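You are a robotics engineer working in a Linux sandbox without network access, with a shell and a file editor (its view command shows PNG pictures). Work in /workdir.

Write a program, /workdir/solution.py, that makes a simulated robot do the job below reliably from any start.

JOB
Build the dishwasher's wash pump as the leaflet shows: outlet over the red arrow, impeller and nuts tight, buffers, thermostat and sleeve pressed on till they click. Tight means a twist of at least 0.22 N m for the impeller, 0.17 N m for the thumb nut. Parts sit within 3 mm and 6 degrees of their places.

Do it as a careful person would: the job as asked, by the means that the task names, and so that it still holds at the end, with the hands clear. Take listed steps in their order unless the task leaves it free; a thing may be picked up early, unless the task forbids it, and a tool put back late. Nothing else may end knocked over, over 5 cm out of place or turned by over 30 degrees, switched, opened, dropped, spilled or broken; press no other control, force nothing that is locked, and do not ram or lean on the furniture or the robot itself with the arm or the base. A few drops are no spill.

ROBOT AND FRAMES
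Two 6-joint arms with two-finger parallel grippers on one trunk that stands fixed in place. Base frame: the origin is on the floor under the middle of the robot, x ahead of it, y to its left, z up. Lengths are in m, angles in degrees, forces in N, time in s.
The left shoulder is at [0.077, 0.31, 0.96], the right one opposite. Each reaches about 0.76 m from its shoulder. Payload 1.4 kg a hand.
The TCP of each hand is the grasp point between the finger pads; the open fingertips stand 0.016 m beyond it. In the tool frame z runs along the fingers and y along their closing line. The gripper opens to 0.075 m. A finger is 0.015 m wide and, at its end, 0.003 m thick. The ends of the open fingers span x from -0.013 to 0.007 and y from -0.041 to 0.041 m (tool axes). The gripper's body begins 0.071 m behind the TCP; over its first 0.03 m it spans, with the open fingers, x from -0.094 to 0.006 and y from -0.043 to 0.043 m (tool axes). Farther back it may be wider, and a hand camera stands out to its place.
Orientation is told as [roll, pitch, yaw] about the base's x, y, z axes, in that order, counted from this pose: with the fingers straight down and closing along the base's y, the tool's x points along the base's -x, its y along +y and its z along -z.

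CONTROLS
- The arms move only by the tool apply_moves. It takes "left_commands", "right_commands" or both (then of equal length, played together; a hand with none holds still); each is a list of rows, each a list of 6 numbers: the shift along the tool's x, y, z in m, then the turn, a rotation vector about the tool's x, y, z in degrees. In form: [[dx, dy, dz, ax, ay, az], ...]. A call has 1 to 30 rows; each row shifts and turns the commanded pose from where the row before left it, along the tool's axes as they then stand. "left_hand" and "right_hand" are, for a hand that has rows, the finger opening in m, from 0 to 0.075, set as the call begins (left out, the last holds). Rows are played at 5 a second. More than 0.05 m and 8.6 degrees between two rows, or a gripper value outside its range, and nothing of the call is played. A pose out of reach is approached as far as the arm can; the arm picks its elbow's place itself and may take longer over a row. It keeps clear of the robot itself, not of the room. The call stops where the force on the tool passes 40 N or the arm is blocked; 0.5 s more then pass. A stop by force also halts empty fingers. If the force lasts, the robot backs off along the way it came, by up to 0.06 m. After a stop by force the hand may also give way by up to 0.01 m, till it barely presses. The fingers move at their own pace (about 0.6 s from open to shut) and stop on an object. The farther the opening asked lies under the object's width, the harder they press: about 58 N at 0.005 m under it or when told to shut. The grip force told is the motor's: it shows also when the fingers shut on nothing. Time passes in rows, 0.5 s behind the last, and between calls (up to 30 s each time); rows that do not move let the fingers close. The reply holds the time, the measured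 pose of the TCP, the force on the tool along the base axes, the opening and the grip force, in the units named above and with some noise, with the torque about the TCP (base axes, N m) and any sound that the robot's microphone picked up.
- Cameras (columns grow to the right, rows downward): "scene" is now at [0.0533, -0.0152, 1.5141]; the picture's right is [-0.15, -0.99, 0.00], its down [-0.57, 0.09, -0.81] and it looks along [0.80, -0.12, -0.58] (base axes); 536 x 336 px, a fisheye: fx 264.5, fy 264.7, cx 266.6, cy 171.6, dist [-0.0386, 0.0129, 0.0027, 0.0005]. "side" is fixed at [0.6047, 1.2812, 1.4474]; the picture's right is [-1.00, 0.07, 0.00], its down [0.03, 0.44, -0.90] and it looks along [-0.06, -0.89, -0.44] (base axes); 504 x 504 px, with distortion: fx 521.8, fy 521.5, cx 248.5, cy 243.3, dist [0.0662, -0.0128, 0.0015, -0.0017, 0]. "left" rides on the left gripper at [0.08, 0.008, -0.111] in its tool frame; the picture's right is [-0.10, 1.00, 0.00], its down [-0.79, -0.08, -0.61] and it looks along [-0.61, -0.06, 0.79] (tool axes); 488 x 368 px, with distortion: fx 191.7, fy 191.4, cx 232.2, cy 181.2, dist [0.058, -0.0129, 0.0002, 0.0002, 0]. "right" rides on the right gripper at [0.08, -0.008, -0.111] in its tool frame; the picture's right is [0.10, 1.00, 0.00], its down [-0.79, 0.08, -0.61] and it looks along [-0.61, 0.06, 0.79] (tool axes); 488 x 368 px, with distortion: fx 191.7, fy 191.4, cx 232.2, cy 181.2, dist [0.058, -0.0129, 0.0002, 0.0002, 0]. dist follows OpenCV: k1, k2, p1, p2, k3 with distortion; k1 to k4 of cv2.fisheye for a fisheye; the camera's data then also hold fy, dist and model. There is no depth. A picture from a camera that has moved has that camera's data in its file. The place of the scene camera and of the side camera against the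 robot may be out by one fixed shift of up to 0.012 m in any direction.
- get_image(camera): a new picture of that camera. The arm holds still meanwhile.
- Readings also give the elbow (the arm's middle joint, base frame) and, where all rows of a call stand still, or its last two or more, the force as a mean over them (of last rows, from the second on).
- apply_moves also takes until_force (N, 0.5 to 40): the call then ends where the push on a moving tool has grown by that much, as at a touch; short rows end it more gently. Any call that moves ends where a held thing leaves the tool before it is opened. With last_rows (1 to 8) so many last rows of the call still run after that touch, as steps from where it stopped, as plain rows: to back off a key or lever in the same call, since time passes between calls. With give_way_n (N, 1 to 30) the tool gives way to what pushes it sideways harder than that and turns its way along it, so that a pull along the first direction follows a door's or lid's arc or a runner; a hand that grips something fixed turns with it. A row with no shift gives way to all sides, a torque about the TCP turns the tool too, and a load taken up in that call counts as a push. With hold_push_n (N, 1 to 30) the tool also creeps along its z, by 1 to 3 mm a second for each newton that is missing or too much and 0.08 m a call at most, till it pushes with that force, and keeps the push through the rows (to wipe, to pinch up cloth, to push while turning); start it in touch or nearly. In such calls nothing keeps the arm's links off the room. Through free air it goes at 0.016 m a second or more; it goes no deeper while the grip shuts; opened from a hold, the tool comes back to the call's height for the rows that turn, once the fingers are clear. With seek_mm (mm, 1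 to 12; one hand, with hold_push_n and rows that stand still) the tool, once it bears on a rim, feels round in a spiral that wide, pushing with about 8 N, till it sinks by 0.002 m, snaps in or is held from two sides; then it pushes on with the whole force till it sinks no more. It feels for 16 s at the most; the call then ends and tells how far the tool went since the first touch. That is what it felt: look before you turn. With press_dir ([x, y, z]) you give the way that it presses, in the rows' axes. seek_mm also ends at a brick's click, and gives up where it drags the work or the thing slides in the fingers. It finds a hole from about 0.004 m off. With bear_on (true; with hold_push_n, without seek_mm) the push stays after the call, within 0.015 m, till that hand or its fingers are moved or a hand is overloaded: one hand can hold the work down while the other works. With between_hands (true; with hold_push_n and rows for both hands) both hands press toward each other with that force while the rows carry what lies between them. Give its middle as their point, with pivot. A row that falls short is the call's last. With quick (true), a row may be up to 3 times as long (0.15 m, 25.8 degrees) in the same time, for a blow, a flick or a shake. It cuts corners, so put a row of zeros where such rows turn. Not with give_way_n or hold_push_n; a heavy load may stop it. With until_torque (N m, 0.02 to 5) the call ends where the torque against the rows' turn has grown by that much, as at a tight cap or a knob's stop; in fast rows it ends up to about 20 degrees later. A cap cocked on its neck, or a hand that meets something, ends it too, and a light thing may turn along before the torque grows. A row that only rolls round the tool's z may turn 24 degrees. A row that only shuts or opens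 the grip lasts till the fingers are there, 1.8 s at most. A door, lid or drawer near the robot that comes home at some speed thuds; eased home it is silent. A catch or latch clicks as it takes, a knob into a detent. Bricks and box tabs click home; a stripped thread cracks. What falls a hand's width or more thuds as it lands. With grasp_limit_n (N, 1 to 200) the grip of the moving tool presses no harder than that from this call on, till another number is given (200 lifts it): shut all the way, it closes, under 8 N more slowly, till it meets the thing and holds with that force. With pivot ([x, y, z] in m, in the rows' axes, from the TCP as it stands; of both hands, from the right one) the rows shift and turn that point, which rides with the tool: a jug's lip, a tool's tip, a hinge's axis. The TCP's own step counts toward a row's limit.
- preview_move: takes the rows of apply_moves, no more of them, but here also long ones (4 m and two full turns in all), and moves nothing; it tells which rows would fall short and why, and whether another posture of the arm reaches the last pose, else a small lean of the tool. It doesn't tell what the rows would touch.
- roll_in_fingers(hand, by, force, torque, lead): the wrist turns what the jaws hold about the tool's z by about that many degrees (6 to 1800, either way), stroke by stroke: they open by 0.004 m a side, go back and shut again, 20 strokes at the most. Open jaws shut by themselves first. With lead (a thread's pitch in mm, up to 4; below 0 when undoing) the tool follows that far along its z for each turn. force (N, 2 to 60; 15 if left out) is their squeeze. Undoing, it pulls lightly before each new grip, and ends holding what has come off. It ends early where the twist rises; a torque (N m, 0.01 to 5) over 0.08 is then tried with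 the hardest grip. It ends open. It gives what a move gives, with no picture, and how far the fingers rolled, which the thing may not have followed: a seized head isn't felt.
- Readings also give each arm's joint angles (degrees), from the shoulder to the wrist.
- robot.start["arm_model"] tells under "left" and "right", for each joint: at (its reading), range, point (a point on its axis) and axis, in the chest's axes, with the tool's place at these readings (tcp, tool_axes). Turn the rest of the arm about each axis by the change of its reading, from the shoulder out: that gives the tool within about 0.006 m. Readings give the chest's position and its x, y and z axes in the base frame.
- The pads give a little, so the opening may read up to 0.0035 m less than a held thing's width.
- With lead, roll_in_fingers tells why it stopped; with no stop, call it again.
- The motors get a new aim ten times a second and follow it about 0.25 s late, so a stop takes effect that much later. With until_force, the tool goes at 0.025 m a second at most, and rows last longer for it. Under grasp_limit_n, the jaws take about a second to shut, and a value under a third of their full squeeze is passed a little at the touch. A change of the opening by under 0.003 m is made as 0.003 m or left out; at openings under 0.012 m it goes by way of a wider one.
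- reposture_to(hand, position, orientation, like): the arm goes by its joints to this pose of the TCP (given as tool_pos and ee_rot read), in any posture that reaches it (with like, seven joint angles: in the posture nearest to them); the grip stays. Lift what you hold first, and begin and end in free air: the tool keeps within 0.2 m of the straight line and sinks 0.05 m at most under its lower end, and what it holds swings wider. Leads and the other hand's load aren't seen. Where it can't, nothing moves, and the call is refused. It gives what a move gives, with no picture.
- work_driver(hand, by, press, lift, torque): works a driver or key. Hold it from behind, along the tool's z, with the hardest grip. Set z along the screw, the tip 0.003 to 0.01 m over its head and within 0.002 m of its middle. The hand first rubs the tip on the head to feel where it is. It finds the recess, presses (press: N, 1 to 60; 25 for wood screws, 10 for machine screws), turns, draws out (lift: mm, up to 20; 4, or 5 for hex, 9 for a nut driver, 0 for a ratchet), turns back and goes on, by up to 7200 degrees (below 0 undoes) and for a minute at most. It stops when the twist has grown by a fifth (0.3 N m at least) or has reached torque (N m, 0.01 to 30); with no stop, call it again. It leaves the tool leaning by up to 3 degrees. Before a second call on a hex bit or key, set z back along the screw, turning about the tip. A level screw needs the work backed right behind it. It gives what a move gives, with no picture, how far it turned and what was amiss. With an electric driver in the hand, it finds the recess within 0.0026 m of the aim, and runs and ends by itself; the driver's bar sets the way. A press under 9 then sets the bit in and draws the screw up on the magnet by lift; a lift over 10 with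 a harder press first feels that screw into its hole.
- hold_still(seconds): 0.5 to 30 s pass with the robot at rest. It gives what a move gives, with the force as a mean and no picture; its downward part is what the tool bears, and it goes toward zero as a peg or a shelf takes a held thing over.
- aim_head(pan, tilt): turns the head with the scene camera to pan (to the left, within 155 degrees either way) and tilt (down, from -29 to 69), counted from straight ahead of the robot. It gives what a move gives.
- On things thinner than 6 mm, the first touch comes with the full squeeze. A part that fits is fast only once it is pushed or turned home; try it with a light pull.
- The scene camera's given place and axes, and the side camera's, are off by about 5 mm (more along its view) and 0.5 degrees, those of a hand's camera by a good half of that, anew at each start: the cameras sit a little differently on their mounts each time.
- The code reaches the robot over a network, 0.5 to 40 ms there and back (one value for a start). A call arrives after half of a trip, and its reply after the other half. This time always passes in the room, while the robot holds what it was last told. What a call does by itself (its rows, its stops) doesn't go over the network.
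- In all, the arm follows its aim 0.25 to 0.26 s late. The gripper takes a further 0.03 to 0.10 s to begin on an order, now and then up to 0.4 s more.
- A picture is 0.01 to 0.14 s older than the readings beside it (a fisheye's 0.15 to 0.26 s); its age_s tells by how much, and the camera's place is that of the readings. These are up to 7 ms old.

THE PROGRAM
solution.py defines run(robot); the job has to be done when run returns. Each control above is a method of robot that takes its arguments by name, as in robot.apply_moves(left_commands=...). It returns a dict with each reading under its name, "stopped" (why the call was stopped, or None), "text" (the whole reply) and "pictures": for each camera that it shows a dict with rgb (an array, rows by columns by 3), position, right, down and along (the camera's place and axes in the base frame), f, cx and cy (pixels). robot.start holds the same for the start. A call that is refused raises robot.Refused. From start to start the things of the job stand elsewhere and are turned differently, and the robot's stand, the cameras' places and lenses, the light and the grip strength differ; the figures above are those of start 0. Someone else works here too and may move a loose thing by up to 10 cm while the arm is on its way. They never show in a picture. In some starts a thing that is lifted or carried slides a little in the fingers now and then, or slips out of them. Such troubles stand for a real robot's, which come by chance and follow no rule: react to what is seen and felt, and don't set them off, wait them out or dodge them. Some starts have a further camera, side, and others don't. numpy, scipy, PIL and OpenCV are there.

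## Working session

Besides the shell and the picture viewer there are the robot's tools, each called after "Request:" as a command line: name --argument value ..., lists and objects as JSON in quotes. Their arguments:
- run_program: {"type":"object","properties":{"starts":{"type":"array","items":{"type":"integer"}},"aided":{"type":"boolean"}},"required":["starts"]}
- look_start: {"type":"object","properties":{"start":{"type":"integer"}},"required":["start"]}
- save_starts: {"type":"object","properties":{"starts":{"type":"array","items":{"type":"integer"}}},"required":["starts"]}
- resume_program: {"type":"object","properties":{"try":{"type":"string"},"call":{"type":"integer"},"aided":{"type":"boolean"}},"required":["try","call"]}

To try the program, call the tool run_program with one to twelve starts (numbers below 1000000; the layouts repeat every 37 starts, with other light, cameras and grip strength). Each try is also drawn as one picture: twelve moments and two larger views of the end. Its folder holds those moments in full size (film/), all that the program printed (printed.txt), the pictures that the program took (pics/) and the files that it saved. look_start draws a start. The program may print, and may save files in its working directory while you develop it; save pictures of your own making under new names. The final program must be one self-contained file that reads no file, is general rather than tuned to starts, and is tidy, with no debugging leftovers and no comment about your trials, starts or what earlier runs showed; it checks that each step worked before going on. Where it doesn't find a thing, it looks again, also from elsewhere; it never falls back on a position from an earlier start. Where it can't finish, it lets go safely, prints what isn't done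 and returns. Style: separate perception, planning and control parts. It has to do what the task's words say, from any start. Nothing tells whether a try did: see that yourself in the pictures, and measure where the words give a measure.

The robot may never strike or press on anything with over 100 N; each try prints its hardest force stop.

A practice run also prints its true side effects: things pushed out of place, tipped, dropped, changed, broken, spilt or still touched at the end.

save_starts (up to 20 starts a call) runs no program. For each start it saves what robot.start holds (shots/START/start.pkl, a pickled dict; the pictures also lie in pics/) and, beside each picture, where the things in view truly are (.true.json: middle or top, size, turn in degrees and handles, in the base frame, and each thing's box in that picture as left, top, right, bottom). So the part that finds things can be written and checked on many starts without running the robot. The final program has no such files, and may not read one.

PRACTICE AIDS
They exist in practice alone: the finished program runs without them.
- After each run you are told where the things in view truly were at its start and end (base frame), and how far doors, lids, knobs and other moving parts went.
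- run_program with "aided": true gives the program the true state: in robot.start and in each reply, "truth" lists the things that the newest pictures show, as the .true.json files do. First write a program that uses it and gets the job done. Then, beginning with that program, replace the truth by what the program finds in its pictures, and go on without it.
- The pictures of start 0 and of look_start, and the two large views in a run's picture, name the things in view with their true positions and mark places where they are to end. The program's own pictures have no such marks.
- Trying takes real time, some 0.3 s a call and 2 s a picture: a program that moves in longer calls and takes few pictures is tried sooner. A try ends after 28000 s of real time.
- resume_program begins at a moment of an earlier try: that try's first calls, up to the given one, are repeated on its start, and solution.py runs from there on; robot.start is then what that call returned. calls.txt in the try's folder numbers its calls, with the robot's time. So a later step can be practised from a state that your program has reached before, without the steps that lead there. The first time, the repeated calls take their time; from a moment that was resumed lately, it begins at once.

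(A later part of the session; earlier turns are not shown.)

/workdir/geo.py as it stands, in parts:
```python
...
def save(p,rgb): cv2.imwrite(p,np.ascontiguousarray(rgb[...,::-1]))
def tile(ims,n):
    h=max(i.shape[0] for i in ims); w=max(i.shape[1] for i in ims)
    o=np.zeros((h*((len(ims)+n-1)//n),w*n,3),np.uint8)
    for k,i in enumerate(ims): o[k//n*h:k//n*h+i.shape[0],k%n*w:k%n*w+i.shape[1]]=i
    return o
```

View /workdir/v/a.png

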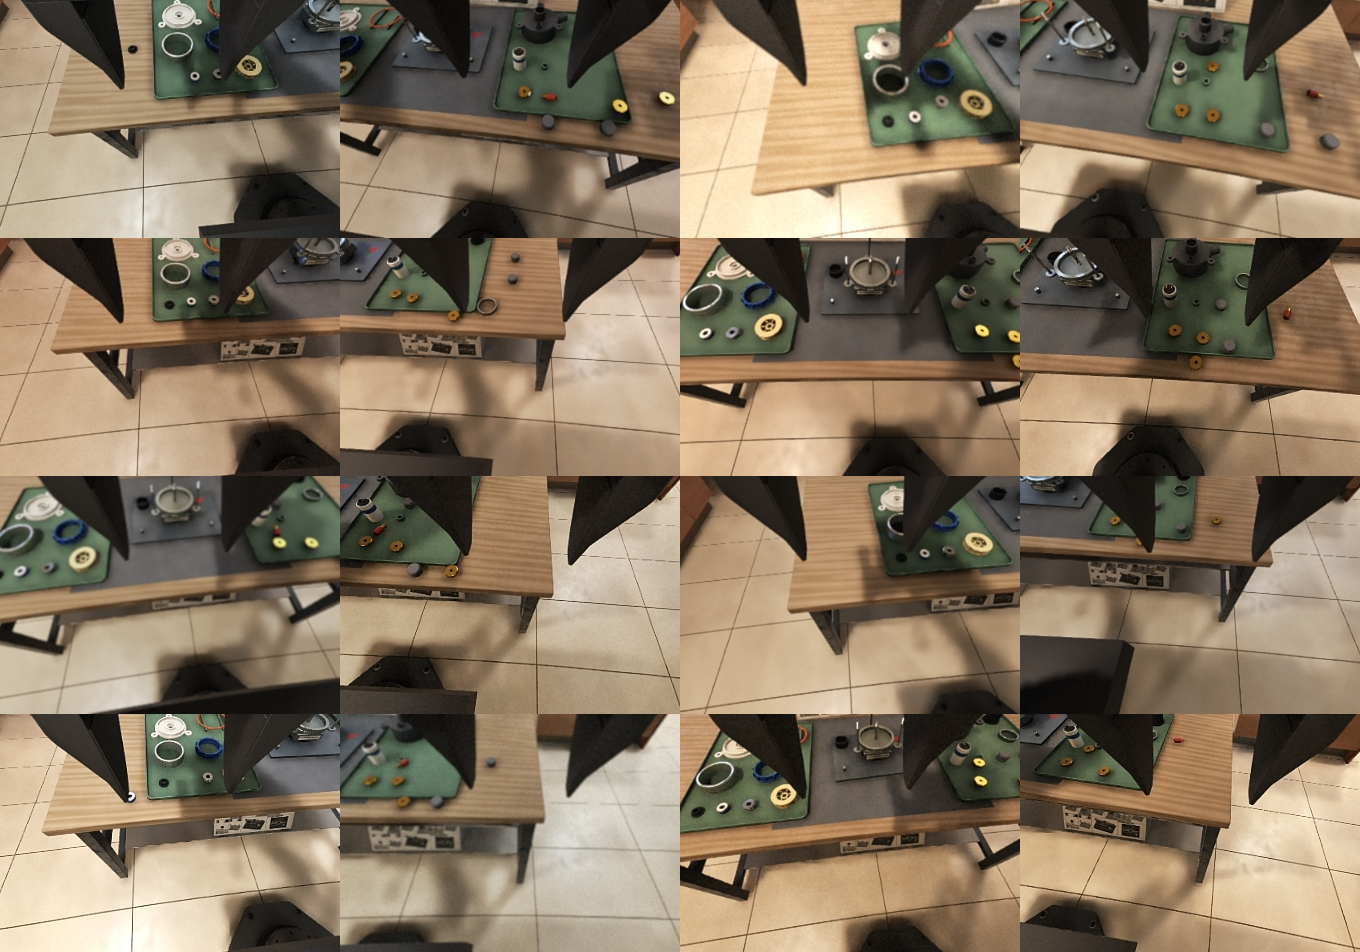

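```bash
cd /workdir; ls; ls src runs; cat src/xlib.py; cat geo.py
```

```text
ba0.py
df2.py
df3.py
dimfit.py
fit0.pkl
g1.py
g2.py
geo.py
pics
runs
shots
solution.py
src
start0
tab.py
v
x2.py
x3.py
runs:
003_start1
004_start1
005_start1
006_start1

src:
xlib.py
import numpy as np, time, pickle, cv2
from scipy.spatial.transform import Rotation as Rot
np.set_printoptions(precision=4,suppress=True,linewidth=200)
R0=np.diag([-1.,1,-1])
def R_of(rpy): return Rot.from_euler('xyz',rpy,degrees=True).as_matrix()@R0
def rpy_of(R): return Rot.from_matrix(R@R0).as_euler('xyz',degrees=True)
def Rx(a): c,s=np.cos(a),np.sin(a); return np.array([[1,0,0],[0,c,-s],[0,s,c]])
def Ry(a): c,s=np.cos(a),np.sin(a); return np.array([[c,0,s],[0,1,0],[-s,0,c]])
def Rz(a): c,s=np.cos(a),np.sin(a); return np.array([[c,-s,0],[s,c,0],[0,0,1]])
SIDE={'left':1,'right':-1}
def fk(h,q):
    """q: 6 radians about +z,+y,+y,+y,+x,+z from the reference posture"""
    R=Rz(q[0]);p=np.array([.06,.3*SIDE[h],.96])+R@[.02,0,0]
    R=R@Ry(q[1]);p=p+R@[0,0,.264]
    R=R@Ry(q[2]);p=p+R@[.245,0,.06]
    R=R@Ry(q[3]);p=p+R@[0,0,-.074]
    R=R@Rx(q[4])@Rz(q[5]);p=p+R@[-.044,0,-.1663]
    return p,R@R0
def q_of(h,j):
    s=SIDE[h]; return np.radians([-s*j[0],j[1],j[3]-90,j[4]-90,s*(j[5]-90),s*j[6]])
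L2=np.hypot(.245,.06);A2=np.arctan2(.245,.06)
def ik(h,p,R):
    M=R@R0;W=np.asarray(p)-M@[-.044,0,-.1663]-[.06,.3*SIDE[h],.96]
    q1=np.arctan2(W[1],W[0]);M=Rz(-q1)@M;u=M[:,2]
    phi=np.arctan2(u[0],u[2]);q5=-np.arcsin(u[1]);N=(Ry(phi)@Rx(q5)).T@M;q6=np.arctan2(N[1,0],N[0,0])
    r=np.hypot(W[0],W[1])-.02+.074*np.sin(phi);z=W[2]+.074*np.cos(phi);d=np.hypot(r,z)
    e=np.arccos(np.clip((d*d-.264**2-L2**2)/(2*.264*L2),-1,1))
    q2=np.arctan2(r,z)-np.arctan2(L2*np.sin(e),.264+L2*np.cos(e));q3=e-A2
    q=np.array([q1,q2,q3,phi-q2-q3,q5,q6]);g=np.degrees(q)
    ok=d<.505 and abs(g[5])<116 and abs(g[4])<86 and -176<g[3]<-3 and g[2]<84
    return q,d,ok
class X:
    def __init__(s,robot):
        s.robot=robot;s.st=robot.start;s.log=[]
        s.cmd={h:s.meas(h) for h in SIDE};s.n=0
    def meas(s,h): return [np.array(s.st[h+'_tool_pos']),R_of(s.st[h+'_ee_rot'])]
    def rows(s,h,poses):
        p0,Ra=s.cmd[h];rows=[]
        for p,R in poses:
            rows.append([*map(float,Ra.T@(p-p0)),*map(float,Rot.from_matrix(Ra.T@R).as_rotvec(degrees=True))]);p0,Ra=p,R
        s.cmd[h]=[p0,Ra];return rows
    def line(s,h,p,R,n=None,step=.045):
        p=np.array(p,float);p0,Ra=s.cmd[h];rv=Rot.from_matrix(Ra.T@R).as_rotvec()
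        n=n or int(max(1,np.ceil(np.linalg.norm(p-p0)/step),np.ceil(np.degrees(np.linalg.norm(rv))/8.4)))
        return [(p0+(p-p0)*i/n,Ra@Rot.from_rotvec(rv*i/n).as_matrix()) for i in range(1,n+1)]
    def play(s,h,poses,tag='',**kw):
        s.st=r=s.robot.apply_moves(**{h+'_commands':s.rows(h,poses)},**kw)
        s.log.append(dict(h=h,tag=tag,poses=poses,kw=kw,r={k:v for k,v in r.items() if k!='pictures'}))
        if r['stopped']: print('STOP',h,tag,r['stopped'])
        return r
    def go(s,h,p,R,tag='',step=.045,**kw):
        if np.shape(R)==(3,): R=R_of(R)
        q,d,ok=ik(h,p,R)
        if not ok: print('unreachable',h,tag,np.array(p),rpy_of(R),np.degrees(q),d); return None
        ps=s.line(h,p,R,step=step)
        for i in range(0,len(ps),30): r=s.play(h,ps[i:i+30],tag,**kw)
        return r
    def pic(s,c,tag=''):
        r=s.robot.get_image(camera=c)['pictures'][c]
        s.log.append(dict(h=c,tag=tag,pic=r,r={k:v for k,v in s.st.items() if k!='pictures'}));return r
    def dump(s): pickle.dump(s.log,open('log.pkl','wb'))
import numpy as np, cv2, pickle, json, glob
def project(cam,P):
    P=np.asarray(P,float); sh=P.shape[:-1]; P=P.reshape(-1,3)-np.asarray(cam['position'])
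    x=P@np.asarray(cam['right']); y=P@np.asarray(cam['down']); z=P@np.asarray(cam['along'])
    d=cam['dist']
    if cam['model']=='fisheye':
        r=np.hypot(x,y)+1e-12; t=np.arctan2(r,z); t2=t*t
        td=t*(1+t2*(d[0]+t2*(d[1]+t2*(d[2]+t2*d[3]))))
        a,b=x*td/r,y*td/r
    else:
        z=np.maximum(z,1e-4); a,b=x/z,y/z; r2=np.minimum(a*a+b*b,4.0)
        k=1+r2*(d[0]+r2*(d[1]+r2*d[4]))
        a,b=a*k+2*d[2]*a*b+d[3]*(r2+2*a*a), b*k+d[2]*(r2+2*b*b)+2*d[3]*a*b
    return np.stack([cam['f']*a+cam['cx'],cam['fy']*b+cam['cy']],-1).reshape(*sh,2)
def ortho(cam,x0,x1,y0,y1,z,res):
    xs=np.arange(x1,x0,-res); ys=np.arange(y1,y0,-res)
    X,Y=np.meshgrid(xs,ys,indexing='ij')
    uv=project(cam,np.stack([X,Y,np.full_like(X,z)],-1)).astype(np.float32)
    return cv2.remap(cam['rgb'],uv[...,0],uv[...,1],cv2.INTER_CUBIC)
def start(s): return pickle.load(open(f'/workdir/shots/{s}/start.pkl','rb'))
def truth(s):
    th={}
    for f in glob.glob(f'/workdir/shots/{s}/pics/*.true.json'):
        for t in json.load(open(f))['things']: th[(t['name'],tuple(t['centre']))]=t
    return list(th.values())
def loadpic(p):
    c=json.load(open(p[:-4]+'.json')); c['rgb']=cv2.imread(p)[...,::-1].copy()
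    for k in('position','right','down','along','dist'): c[k]=np.array(c[k])
    return c
def save(p,rgb): cv2.imwrite(p,np.ascontiguousarray(rgb[...,::-1]))
def tile(ims,n):
    h=max(i.shape[0] for i in ims); w=max(i.shape[1] for i in ims)
    o=np.zeros((h*((len(ims)+n-1)//n),w*n,3),np.uint8)
    for k,i in enumerate(ims): o[k//n*h:k//n*h+i.shape[0],k%n*w:k%n*w+i.shape[1]]=i
    return o
```

```bash
cd /workdir; cat dimfit.py; cat df3.py
```

```text
"""offline: fit dimensions of the parts and true camera poses to the pictures"""
from geo import *
exec(open('src/xlib.py').read())
import scipy.sparse as sp, scipy.sparse.linalg as spl, sys
D=dict(rs=56.,ze=51.,zsh=101.,zsb=51.,zp=8.,px=-54.,py=86.,zpin=21.,rpin=4.,cx=38.,cy=80.,zc=32.,rc=18.,rci=15.,a1x=47.,a1y=-57.,a2x=53.,a2y=-90.,a3x=27.,a3y=-68.,
 rm=46.,rmi=38.,zm=60.,re=9.5,rst=2.5,rsh=4.,zmb=48.,
 sl_h=3.,sl_r=7.5,sl_i=4.5, se_r=10.,se_i=4.5, sp_i=4.5, im_e=14.,im_h=7.,im_i=4., ga_i=40.5, tu_i=32.5, gu_r=31.,gu_i=27.,gu_h=3.,
 pl_r=46.5,pl_h=5.,pl_o=39.5,pl_i=37.,pl_b=14.,pl_bi=11.,pl_bh=12.,pl_hole=5.,pl_eh=3.3,pl_ez=5.,
 ho_r=46.5,ho_h=50.,ho_s=14.,ho_si=11.5,ho_eh=3.3,ho_ez=50.,ho_ez0=43.,ho_tx=-33.,ho_tr=7.,ho_ti=4.5,ho_th=62.,ho_rb=45.,
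 ca_h=52.,ca_i=11.,nu_i=3.,nu_h=6.,sv_r=18.5,sv_i=15.,sv_h=4.,cl_i=19.5,bu_r=10.,bu_h=16.,
 tx0=-165.,tx1=150.,ty0=165.,ty1=425.,ty2=-160.,ty3=-420.,tz=10.,hd_r=7.,hd_i=4.,hd_h=10.)
POS=dict(slinger=(.295,.3,.744),plate=(.4885,.265,.744),seat=(.295,.25,.744),spring=(.295,.198,.744),gasket=(.508,.138,.752),tube=(.373,.28,.744),guide=(.388,.175,.744),housing=(.4885,-.32,.744),clamp=(.438,-.455,.744),cap=(.368,-.282,.744),imp=(.308,.13,.744),nut1=(.295,-.3,.744),nut2=(.239,-.391,.74),nut3=(.289,-.466,.744),sleeve=(.52,-.46,.744))
for k,v in POS.items(): D[k+'_x']=v[0]*1000;D[k+'_y']=v[1]*1000
SIG={k:(.4 if k[-2:] in('_x','_y') and k[:-2] not in('housing','plate','sleeve') else 3.) for k in D}
def model(d):
    g=type('o',(),d);T=[];S=[]
    def add(o,*tubes):
        for x,y,ri,ro,z0,z1,fl in tubes: T.append((o[0]+x,o[1]+y,ri,ro,o[2]+z0,o[2]+z1,fl))
    def poly(o,pts,z):
        for a,b in zip(pts,pts[1:]+pts[:1]): S.append((np.add(o,[*a,z]),np.add(o,[*b,z])))
    o=(420,-80,740);E=[(g.rs*np.cos(a),g.rs*np.sin(a)) for a in np.radians([0,120,240])]
    add(o,(0,0,g.rmi,g.rm,g.zmb,g.zm,'OIs'),(0,0,0,g.rm-2,8,g.zsb,''),(0,0,0,g.rsh,g.zsb,g.zsh,'Os'),(g.cx,g.cy,g.rci,g.rc,g.zp,g.zc,'OIBs'))
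    for s in(1,-1): add(o,(g.px,s*g.py,0,g.rpin,g.zp,g.zpin,'OBs'))
    for x,y in E: add(o,(x,y,0,g.re,g.ze-4,g.ze,'O'),(x,y,0,g.rst,g.ze,128,'OBs'))
    poly(o,[(-80,-110),(80,-110),(80,110),(-80,110)],g.zp);poly(o,[(g.a1x,g.a1y),(g.a2x,g.a2y),(g.a3x,g.a3y)],g.zp)
    poly(o,[(g.tx0,g.ty0),(g.tx1,g.ty0),(g.tx1,g.ty1),(g.tx0,g.ty1)],g.tz);poly(o,[(g.tx0,g.ty2),(g.tx1,g.ty2),(g.tx1,g.ty3),(g.tx0,g.ty3)],g.tz)
    at=lambda k:(d[k+'_x'],d[k+'_y'],POS[k][2]*1000)
    add(at('slinger'),(0,0,g.sl_i,12,0,g.sl_h,'OB'),(0,0,g.sl_i,g.sl_r,g.sl_h,9,'OI'))
    add(at('seat'),(0,0,g.se_i,10.5,0,7,'Bs'),(0,0,g.se_i,g.se_r,7,12,'OI'))
    add(at('spring'),(0,0,g.sp_i,11.5,0,14,'OI'))
    add(at('imp'),(0,0,g.im_e,26,0,17,'OIB'))
    add(at('gasket'),(0,0,g.ga_i,45.5,1.5,2.5,'OI'))
    add(at('tube'),(0,0,g.tu_i,36,0,28,'OIBs'))
    add(at('guide'),(0,0,g.gu_i,36,0,g.gu_h,'B'),(0,0,g.gu_i,g.gu_r,0,20,'OI'))
    add(at('plate'),(0,0,g.pl_hole,g.pl_r,0,g.pl_h,'OBI'),(0,0,g.pl_i,g.pl_o,g.pl_h,14,'OI'),(0,0,g.pl_bi,g.pl_b,g.pl_h,g.pl_bh,'OI'),*[(x,y,g.pl_eh,9.5,0,g.pl_ez,'OIB') for x,y in E])
    add(at('housing'),(0,0,0,g.ho_rb,0,g.ho_h-4,'Bs'),(0,0,0,g.ho_r,g.ho_h-4,g.ho_h,'O'),(0,0,g.ho_si,g.ho_s,g.ho_h,74,'OIBs'),(g.ho_tx,0,g.ho_ti,g.ho_tr,g.ho_h,g.ho_th,'OIBs'),*[(x,y,g.ho_eh,9.5,g.ho_ez0,g.ho_ez,'OIB') for x,y in E])
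    add(at('cap'),(0,0,0,14,0,g.ca_h,'OBs'),(0,0,0,g.ca_i,0,g.ca_h+.2,'O'))
    for k in('nut1','nut2','nut3'): add(at(k),(0,0,g.nu_i,12.5,g.nu_h,14,'OIB'))
    add(at('sleeve'),(0,0,g.sv_i,23,0,g.sv_h,'B'),(0,0,g.sv_i,g.sv_r,0,40,'OIs'))
    add(at('clamp'),(0,0,g.cl_i,22,0,12,'OIB'))
    return T,S
def sample(T,S,C,plan=None):
    """points (mm) and tangents; plan fixes the counts"""
    P=[];G=[];N=[];it=iter(plan or [])
    def cnt(L,c):
        n=next(it) if plan else int(np.clip(L*190/np.linalg.norm(c-C)/2.5,3,150));N.append(n);return n
    for x,y,ri,ro,z0,z1,fl in T:
        for f,r,z in(('O',ro,z1),('I',ri,z1),('B',ro,z0)):
            if f in fl:
                n=cnt(2*np.pi*r*1.5,np.array([x,y,z]));a=np.arange(n)*2*np.pi/n;c,s=np.cos(a),np.sin(a)
                P.append(np.c_[x+r*c,y+r*s,np.full(n,z)]);G.append(np.c_[-s,c,0*a])
        if 's' in fl:
            v=C[:2]-[x,y];dd=np.hypot(*v);b=np.arctan2(v[1],v[0]);w=np.arccos(min(ro/dd,1))
            for a in(b-w,b+w):
                n=cnt((z1-z0)*dd/np.linalg.norm(C-[x,y,z1]),np.array([x,y,z1]));z=z0+(z1-z0)*(np.arange(n)+.5)/n
                P.append(np.c_[np.full(n,x+ro*np.cos(a)),np.full(n,y+ro*np.sin(a)),z]);G.append(np.tile([0,0,1.],(n,1)))
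    for a,b in S:
        n=cnt(np.linalg.norm(b-a),(a+b)/2);t=.05+.9*(np.arange(n)+.5)/n;P.append(a+t[:,None]*(b-a));G.append(np.tile((b-a)/np.linalg.norm(b-a),(n,1)))
    return np.concatenate(P),np.concatenate(G),N
def hidden(P,C,T,e=.3):
    A=np.array([t[:6] for t in T]);d=C-P;dz=np.where(abs(d[:,2:])<1e-6,1e-6,d[:,2:])
    ta=(A[:,4]+e-P[:,2:])/dz;tb=(A[:,5]-e-P[:,2:])/dz;t0=np.maximum(np.minimum(ta,tb),0);t1=np.minimum(np.maximum(ta,tb),1)
    ox=P[:,:1]-A[:,0];oy=P[:,1:2]-A[:,1];a=d[:,:1]**2+d[:,1:2]**2;b=ox*d[:,:1]+oy*d[:,1:2];c=ox*ox+oy*oy
    r2=lambda t:a*t*t+2*b*t+c
    lo=r2(np.clip(-b/a,t0,t1));hi=np.maximum(r2(t0),r2(t1))
    return ((t1>t0)&(lo<(A[:,3]-e)**2)&(hi>np.where(A[:,2]>0,(A[:,2]+e)**2,-1))).any(1)
def moved(c,v):
    R=Rot.from_rotvec(v[3:]).as_matrix();c=dict(c)
    for k in('right','down','along'): c[k]=R@c[k]
    c['position']=c['position']+v[:3];return c
def visible(c,T,S):
    C=c['position']*1000;P,G,N=sample(T,S,C);uv=project(c,P/1000);t=project(c,(P+G*.1)/1000)-uv;t/=np.linalg.norm(t,axis=1)[:,None]+1e-12
    z=(P-C)@c['along'];dist=np.linalg.norm(P-C,axis=1)
    ok=(z>.5*dist)&(uv[:,0]>5)&(uv[:,0]<482)&(uv[:,1]>5)&(uv[:,1]<362)&~((uv[:,1]>150)&(abs(uv[:,0]-232)<50+(uv[:,1]-150)*1.3))&(dist<420)
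    ok[ok]=~hidden(P[ok],C,T)
    return P,ok,uv[ok],t[ok],N
def profile(im,uv,t,k):
    n=np.c_[-t[:,1],t[:,0]];s=np.arange(-k-.5,k+.51,.5);v=0
    for a in(-1,0,1):
        q=(uv[:,None]+s[None,:,None]*n[:,None]+a*t[:,None]).astype(np.float32);v=v+cv2.remap(im,q[...,0],q[...,1],cv2.INTER_CUBIC,borderMode=cv2.BORDER_REPLICATE)/3
    return s[1:-1],np.linalg.norm(v[:,2:]-v[:,:-2],axis=2),n
def peaks(s,g,sig,g0=10):
    m=(g[:,1:-1]>=g[:,:-2])&(g[:,1:-1]>g[:,2:]);gg=g[:,1:-1];sc=m*gg/(gg+2*g0)*np.exp(-s[1:-1]**2/2/sig**2);j=sc.argmax(1)+1;i=np.arange(len(g))
    a,b,c=g[i,j-1],g[i,j],g[i,j+1];d=s[j]+.5*np.clip(.5*(a-c)/(a-2*b+c-1e-9),-1,1)
    return d,(sc.max(1)>0)*b*b/(b*b+g0*g0)/(1+(d/(.6*sig))**2)**2
def coarse(c,im,T,S):
    gx=cv2.Sobel(im,cv2.CV_32F,1,0)/8;gy=cv2.Sobel(im,cv2.CV_32F,0,1)/8;best=(-1,)
    for roll in(-2,0,2):
      for dz in (-.008,0,.008):
        v=np.r_[c['along']*dz,c['along']*np.radians(roll)];c2=moved(c,v);P,ok,uv,t,N=visible(c2,T,S);k=np.arange(-20,21);sc=np.zeros((41,41))
        for (u,w),tt in zip(np.round(uv).astype(int)[::2],t[::2]):
            ix=np.ix_(np.clip(w+k,0,367),np.clip(u+k,0,487));g=np.linalg.norm(gx[ix]*tt[1]-gy[ix]*tt[0],axis=2);sc+=g/(g+15)
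        sc/=len(uv);j=np.unravel_index(sc.argmax(),sc.shape)
        if sc.max()>best[0]:
            f=190*1.3;best=(sc.max(),v+np.r_[0,0,0,c['right']*k[j[0]]/f-c['down']*k[j[1]]/f*1.15])
    return best[1]
def fit(pics,V,D,its,free=True):
    ims=[p['rgb'].astype(np.float32) for p in pics];keys=list(D);D0=dict(D);nd=len(keys) if free else 0
    for sig in its:
        T,S=model(D);M=[model({**D,k:D[k]+.01}) for k in keys[:nd]];H=np.zeros((nd+6*len(pics),)*2);b=np.zeros(len(H));err=[]
        for i,p in enumerate(pics):
            c=moved(p,V[i]);P,ok,uv,t,N=visible(c,T,S);s,g,n=profile(ims[i],uv,t,int(2*sig+1));d,w=peaks(s,g,sig)
            J=[((project(c,sample(*m,c['position']*1000,N)[0][ok]/1000)-uv)*n).sum(1)/.01 for m in M]
            J+=[((project(moved(p,V[i]+np.eye(6)[k]*1e-6),P[ok]/1000)-uv)*n).sum(1)/1e-6 for k in range(6)]
            J=np.array(J).T;ix=np.r_[np.arange(nd),nd+6*i+np.arange(6)];H[np.ix_(ix,ix)]+=J.T@(J*w[:,None]);b[ix]+=J.T@(w*d);err.append(w.mean())
        pr=np.r_[[1/SIG[k]**2 for k in keys[:nd]],np.tile(1/np.array([.01]*3+[.05]*3)**2,len(pics))]
        dx=np.linalg.solve(H+np.diag(pr),b-pr*np.r_[[D[k]-D0[k] for k in keys[:nd]],V.ravel()])
        for k,x in zip(keys[:nd],dx): D[k]+=x
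        V+=dx[nd:].reshape(-1,6)
    return np.array(err)
def draw(p,v,D,box,f=4):
    c=moved(p,v);P,ok,uv,t,N=visible(c,*model(D));x0,y0,x1,y1=box
    im=cv2.resize((255*(p['rgb'][::-1,::-1][y0:y1,x0:x1]/255.)**.7).astype(np.uint8),None,fx=f,fy=f,interpolation=cv2.INTER_CUBIC)
    for u in ((np.array([487,367])-uv-[x0,y0]+.5)*f-.5): cv2.circle(im,(int(u[0]*16),int(u[1]*16)),16,(255,0,255),-1,cv2.LINE_AA,4)
    return im
if __name__=='__main__':
    L=pickle.load(open('runs/005_start1/log.pkl','rb'));P=[l for l in L if 'pic' in l][15:56];pics=[l['pic'] for l in P]
    T,S=model(D);V=np.array([coarse(p,p['rgb'].astype(np.float32),T,S) for p in pics])
    e=fit(pics,V,D,[4,4,3,3,2,2],False);print(e.round(2))
    pickle.dump((V,D),open('fit0.pkl','wb'))
    save('v/a.png',tile([draw(pics[i-15],V[i-15],D,(60,150,440,368),2) for i in(15,20,25,31,35,36,42,44,49,55)],2))
from dimfit import *
from scipy.optimize import least_squares
L=pickle.load(open('runs/005_start1/log.pkl','rb'));P=[]
for i,l in enumerate(L):
    if 'pic' in l: l['cmd']=L[i-1].get('poses',[None])[-1];P.append(l)
P=P[15:56];V,D=pickle.load(open('fit0.pkl','rb'));T,S=model(D)
data={'left':[],'right':[]}
for l,v in zip(P,V):
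    p=l['pic'];h=l['h'];c=moved(p,v);Pp,ok,uv,t,N=visible(c,T,S);s,g,n=profile(p['rgb'].astype(np.float32),uv,t,3);d,w=peaks(s,g,1.2)
    if w.mean()<.5: continue
    J=np.array([((project(moved(p,v+np.eye(6)[k]*1e-6),Pp[ok]/1000)-uv)*n).sum(1)/1e-6 for k in range(6)]).T
    C=np.linalg.inv(J.T@(J*w[:,None]))*4+np.diag([.0003]*3+[.001]*3)**2
    pm=np.array(l['r'][h+'_tool_pos']);R=R_of(l['r'][h+'_ee_rot']);q=ik(h,pm,R)[0];e=ik(h,*l['cmd'])[0]-q
    data[h].append((q,e,p,v,np.linalg.cholesky(np.linalg.inv(C)).T,pm,R))
def grav(h,q):
    def U(q):
        R=Rz(q[0])@Ry(q[1]);p=R@[0,0,.264];u=p[2]*.5*1.0
        R=R@Ry(q[2]);p2=p+R@[.245,0,.06];u+=(p[2]+p2[2])/2*.9+p2[2]*.4
        pt,Rt=fk(h,q);u+=(pt+Rt@[-.03,0,-.13])[2]*1.1
        return u*9.81
    return np.array([-(U(q+np.eye(6)[i]*1e-5)-U(q))/1e-5 for i in range(6)])
for name,use in(('offsets',(0,0,0)),('+grav',(1,0,0)),('+back',(0,1,0)),('+grav+back',(1,1,0)),('+base',(1,0,1)),('all',(1,1,1))):
  for h in data:
    G=[grav(h,d[0]) for d in data[h]]
    def pred(x,k):
        q,e,p,v,W,pm,R=data[h][k]
        p2,R2=fk(h,q+x[:6]+use[0]*x[12:18]*G[k]+use[1]*x[18:24]*np.tanh(e/.005));dR=Rot.from_rotvec(use[2]*x[27:30]).as_matrix();o=np.array([.06,.3*SIDE[h],.96])
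        p2=dR@(p2-o)+o+use[2]*x[24:27];R2=dR@R2
        cp=p2+R2@(R.T@(p['position']-pm)+x[6:9]);dR=R2@Rot.from_rotvec(x[9:12]).as_matrix()@R.T
        return np.r_[cp-p['position'],Rot.from_matrix(dR).as_rotvec()]-v
    sg=np.r_[[.04]*6,[.003]*3,[.005]*3,[.01]*6,[.01]*6,[.003]*3,[.01]*3]
    s=least_squares(lambda x:np.r_[np.concatenate([data[h][k][4]@pred(x,k) for k in range(len(G))]),x/sg],np.zeros(30))
    E=np.array([pred(s.x,k) for k in range(len(G))]);x=s.x
    print(name,h,len(G),'cost',round(s.cost),'rms',(E[:,:3].std(0)*1000).round(1),np.degrees(E[:,3:].std(0)).round(2))
    print('   off',np.degrees(x[:6]).round(1),'cam',(x[6:9]*1000).round(1),np.degrees(x[9:12]).round(1),'g',np.degrees(x[12:18]).round(2),'b',np.degrees(x[18:24]).round(2),'base',(x[24:27]*1000).round(1),np.degrees(x[27:]).round(1))
print(np.array(G).round(1)[:4])
```

View /workdir/start0/pics/000_scene.png

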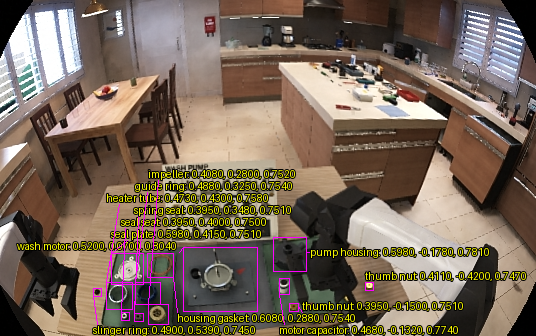

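```bash
cd /workdir; cat x3.py; ls v | head -80; python -c "
from geo import *
L=pickle.load(open('runs/005_start1/log.pkl','rb'));P=[l for l in L if 'pic' in l]
save('v/a.png',tile([P[i]['pic']['rgb'][::-1,::-1] for i in (16,20,25,31,42,49)],3))
print(P[16]['r'].keys()); print(P[16]['pic'].keys()); print(P[16]['r']['text'])
"
```

```text
def run(robot):
    x=X(robot)
    def opn(h,w): x.play(h,[tuple(x.cmd[h])]*3,'grip',**{h+'_hand':w})
    x.go('left',[.25,.62,1.0],[0,-20,45]);x.go('right',[.25,-.62,1.0],[0,-20,-45])
    for pan,tilt in((0,62),(35,62),(-35,62)):
        x.st=robot.aim_head(pan=pan,tilt=tilt);x.st=robot.hold_still(seconds=.5);x.pic('scene','head')
    for h,s in SIDE.items():
        x.go(h,[.42,s*.6,.88],[0,-10,s*30])
        for w in (.075,.05,.025,.012,.005,0.): opn(h,w);x.pic(h,'finger')
        opn(h,.075)
    x.go('right',[.33,-.3,.95],[0,0,0]);x.go('left',[.35,.3,1.05],[0,-30,-40])
    R=R_of([0,-55,-90]);x.go('left',np.array([.35,.21,1.09])-R@[.08,0,-.111],R)
    for w in (.075,.02):
        opn('right',w)
        for yaw in ((0,45,90,135) if w>.05 else (135,90,45,0,-40)):
            if x.go('right',[.33,-.07,.92],[0,0,yaw]): x.pic('left','gripper')
    x.go('left',[.35,.35,1.0],[0,-20,-20])
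    h='right'
    x.go(h,[.36,-.08,.93],[0,-25,0]);opn(h,.04)
    x.go(h,[.42,-.082,.88],[0,-25,0]);x.go(h,[.421,-.082,.815],[0,-25,0],step=.01);x.pic(h,'shaft')
    opn(h,0.);print(x.st['right_grip_width'])
    p,R=x.cmd[h]
    for k in range(10):
        p=p+[-.01,0,0];r=x.go(h,p,R,'pull',step=.005);print('pull',(np.array(r[h+'_tool_pos'])-p)*1000,r[h+'_ee_rot'],r[h+'_ft_force'])
    x.pic(h,'pulled')
    x.go(h,x.meas(h)[0],R);opn(h,.03);x.go(h,x.cmd[h][0]+[0,0,.1],R);opn(h,0.)
    for pos,rpy in(([.40,-.57,.775],[0,-25,-30]),([.58,-.57,.775],[0,-40,-25])):
        x.go(h,np.add(pos,[0,0,.12]),rpy);x.go(h,pos,rpy,step=.02);p,R=x.cmd[h]
        for k in range(12):
            p=p+[0,0,-.006];r=x.go(h,p,R,'press',step=.003)
            print('press',p[2].round(3),r[h+'_tool_pos'],r[h+'_ee_rot'],r[h+'_ft_force'],r[h+'_torque'],np.degrees(ik(h,*x.meas(h))[0]-ik(h,p,R)[0]).round(1))
            if r['stopped']: print(r['text']);x.cmd[h]=x.meas(h);break
        x.go(h,np.add(pos,[0,0,.12]),rpy)
    x.dump()
a.png
b.png
dict_keys(['stopped', 'text', 'clock', 'left_tool_pos', 'left_ee_rot', 'left_ft_force', 'left_torque', 'left_grip_width', 'left_finger_force', 'left_joint angles', 'left_elbow', 'right_tool_pos', 'right_ee_rot', 'right_ft_force', 'right_torque', 'right_grip_width', 'right_finger_force', 'right_joint angles', 'right_elbow', "right joints allow a turn about the tool's z of", 'chest position', 'chest axes', 'head pan, tilt'])
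dict_keys(['position', 'right', 'down', 'along', 'f', 'cx', 'cy', 'fy', 'dist', 'model', 'age_s', 'rgb'])
clock: 29.6
left_tool_pos: [0.3496, 0.3981, 1.0006]
left_ee_rot: [0.0, -0.1, 0.5]
left_ft_force: [-1.4, -1.0, -2.3]
left_torque: [-0.02, -0.03, 0.05]
left_grip_width: 0.075
left_finger_force: 0.1
left_joint angles: [-16.4, 16.9, 0.0, 80.4, 82.6, 90.0, -16.0]
left_elbow: [0.1532, 0.3271, 1.2132]
right_tool_pos: [0.4529, -0.0572, 0.9149]
right_ee_rot: [-0.2, -5.7, 39.2]
right_ft_force: [1.2, 0.7, 0.4]
right_torque: [-0.07, 0.0, -0.06]
right_grip_width: 0.075
right_finger_force: 0.0
right_joint angles: [32.2, 53.7, 0.0, 40.4, 80.2, 89.5, -7.0]
right_elbow: [0.2571, -0.176, 1.116]
right joints allow a turn about the tool's z of: [130.0, -110.0]
chest position: [-0.0001, 0.0001, 0.96]
chest axes: [[1.0, 0.0, 0.0], [0.0, 1.0, 0.0], [0.0, 0.0, 1.0]]
head pan, tilt: [-0.1, 60.1]
```

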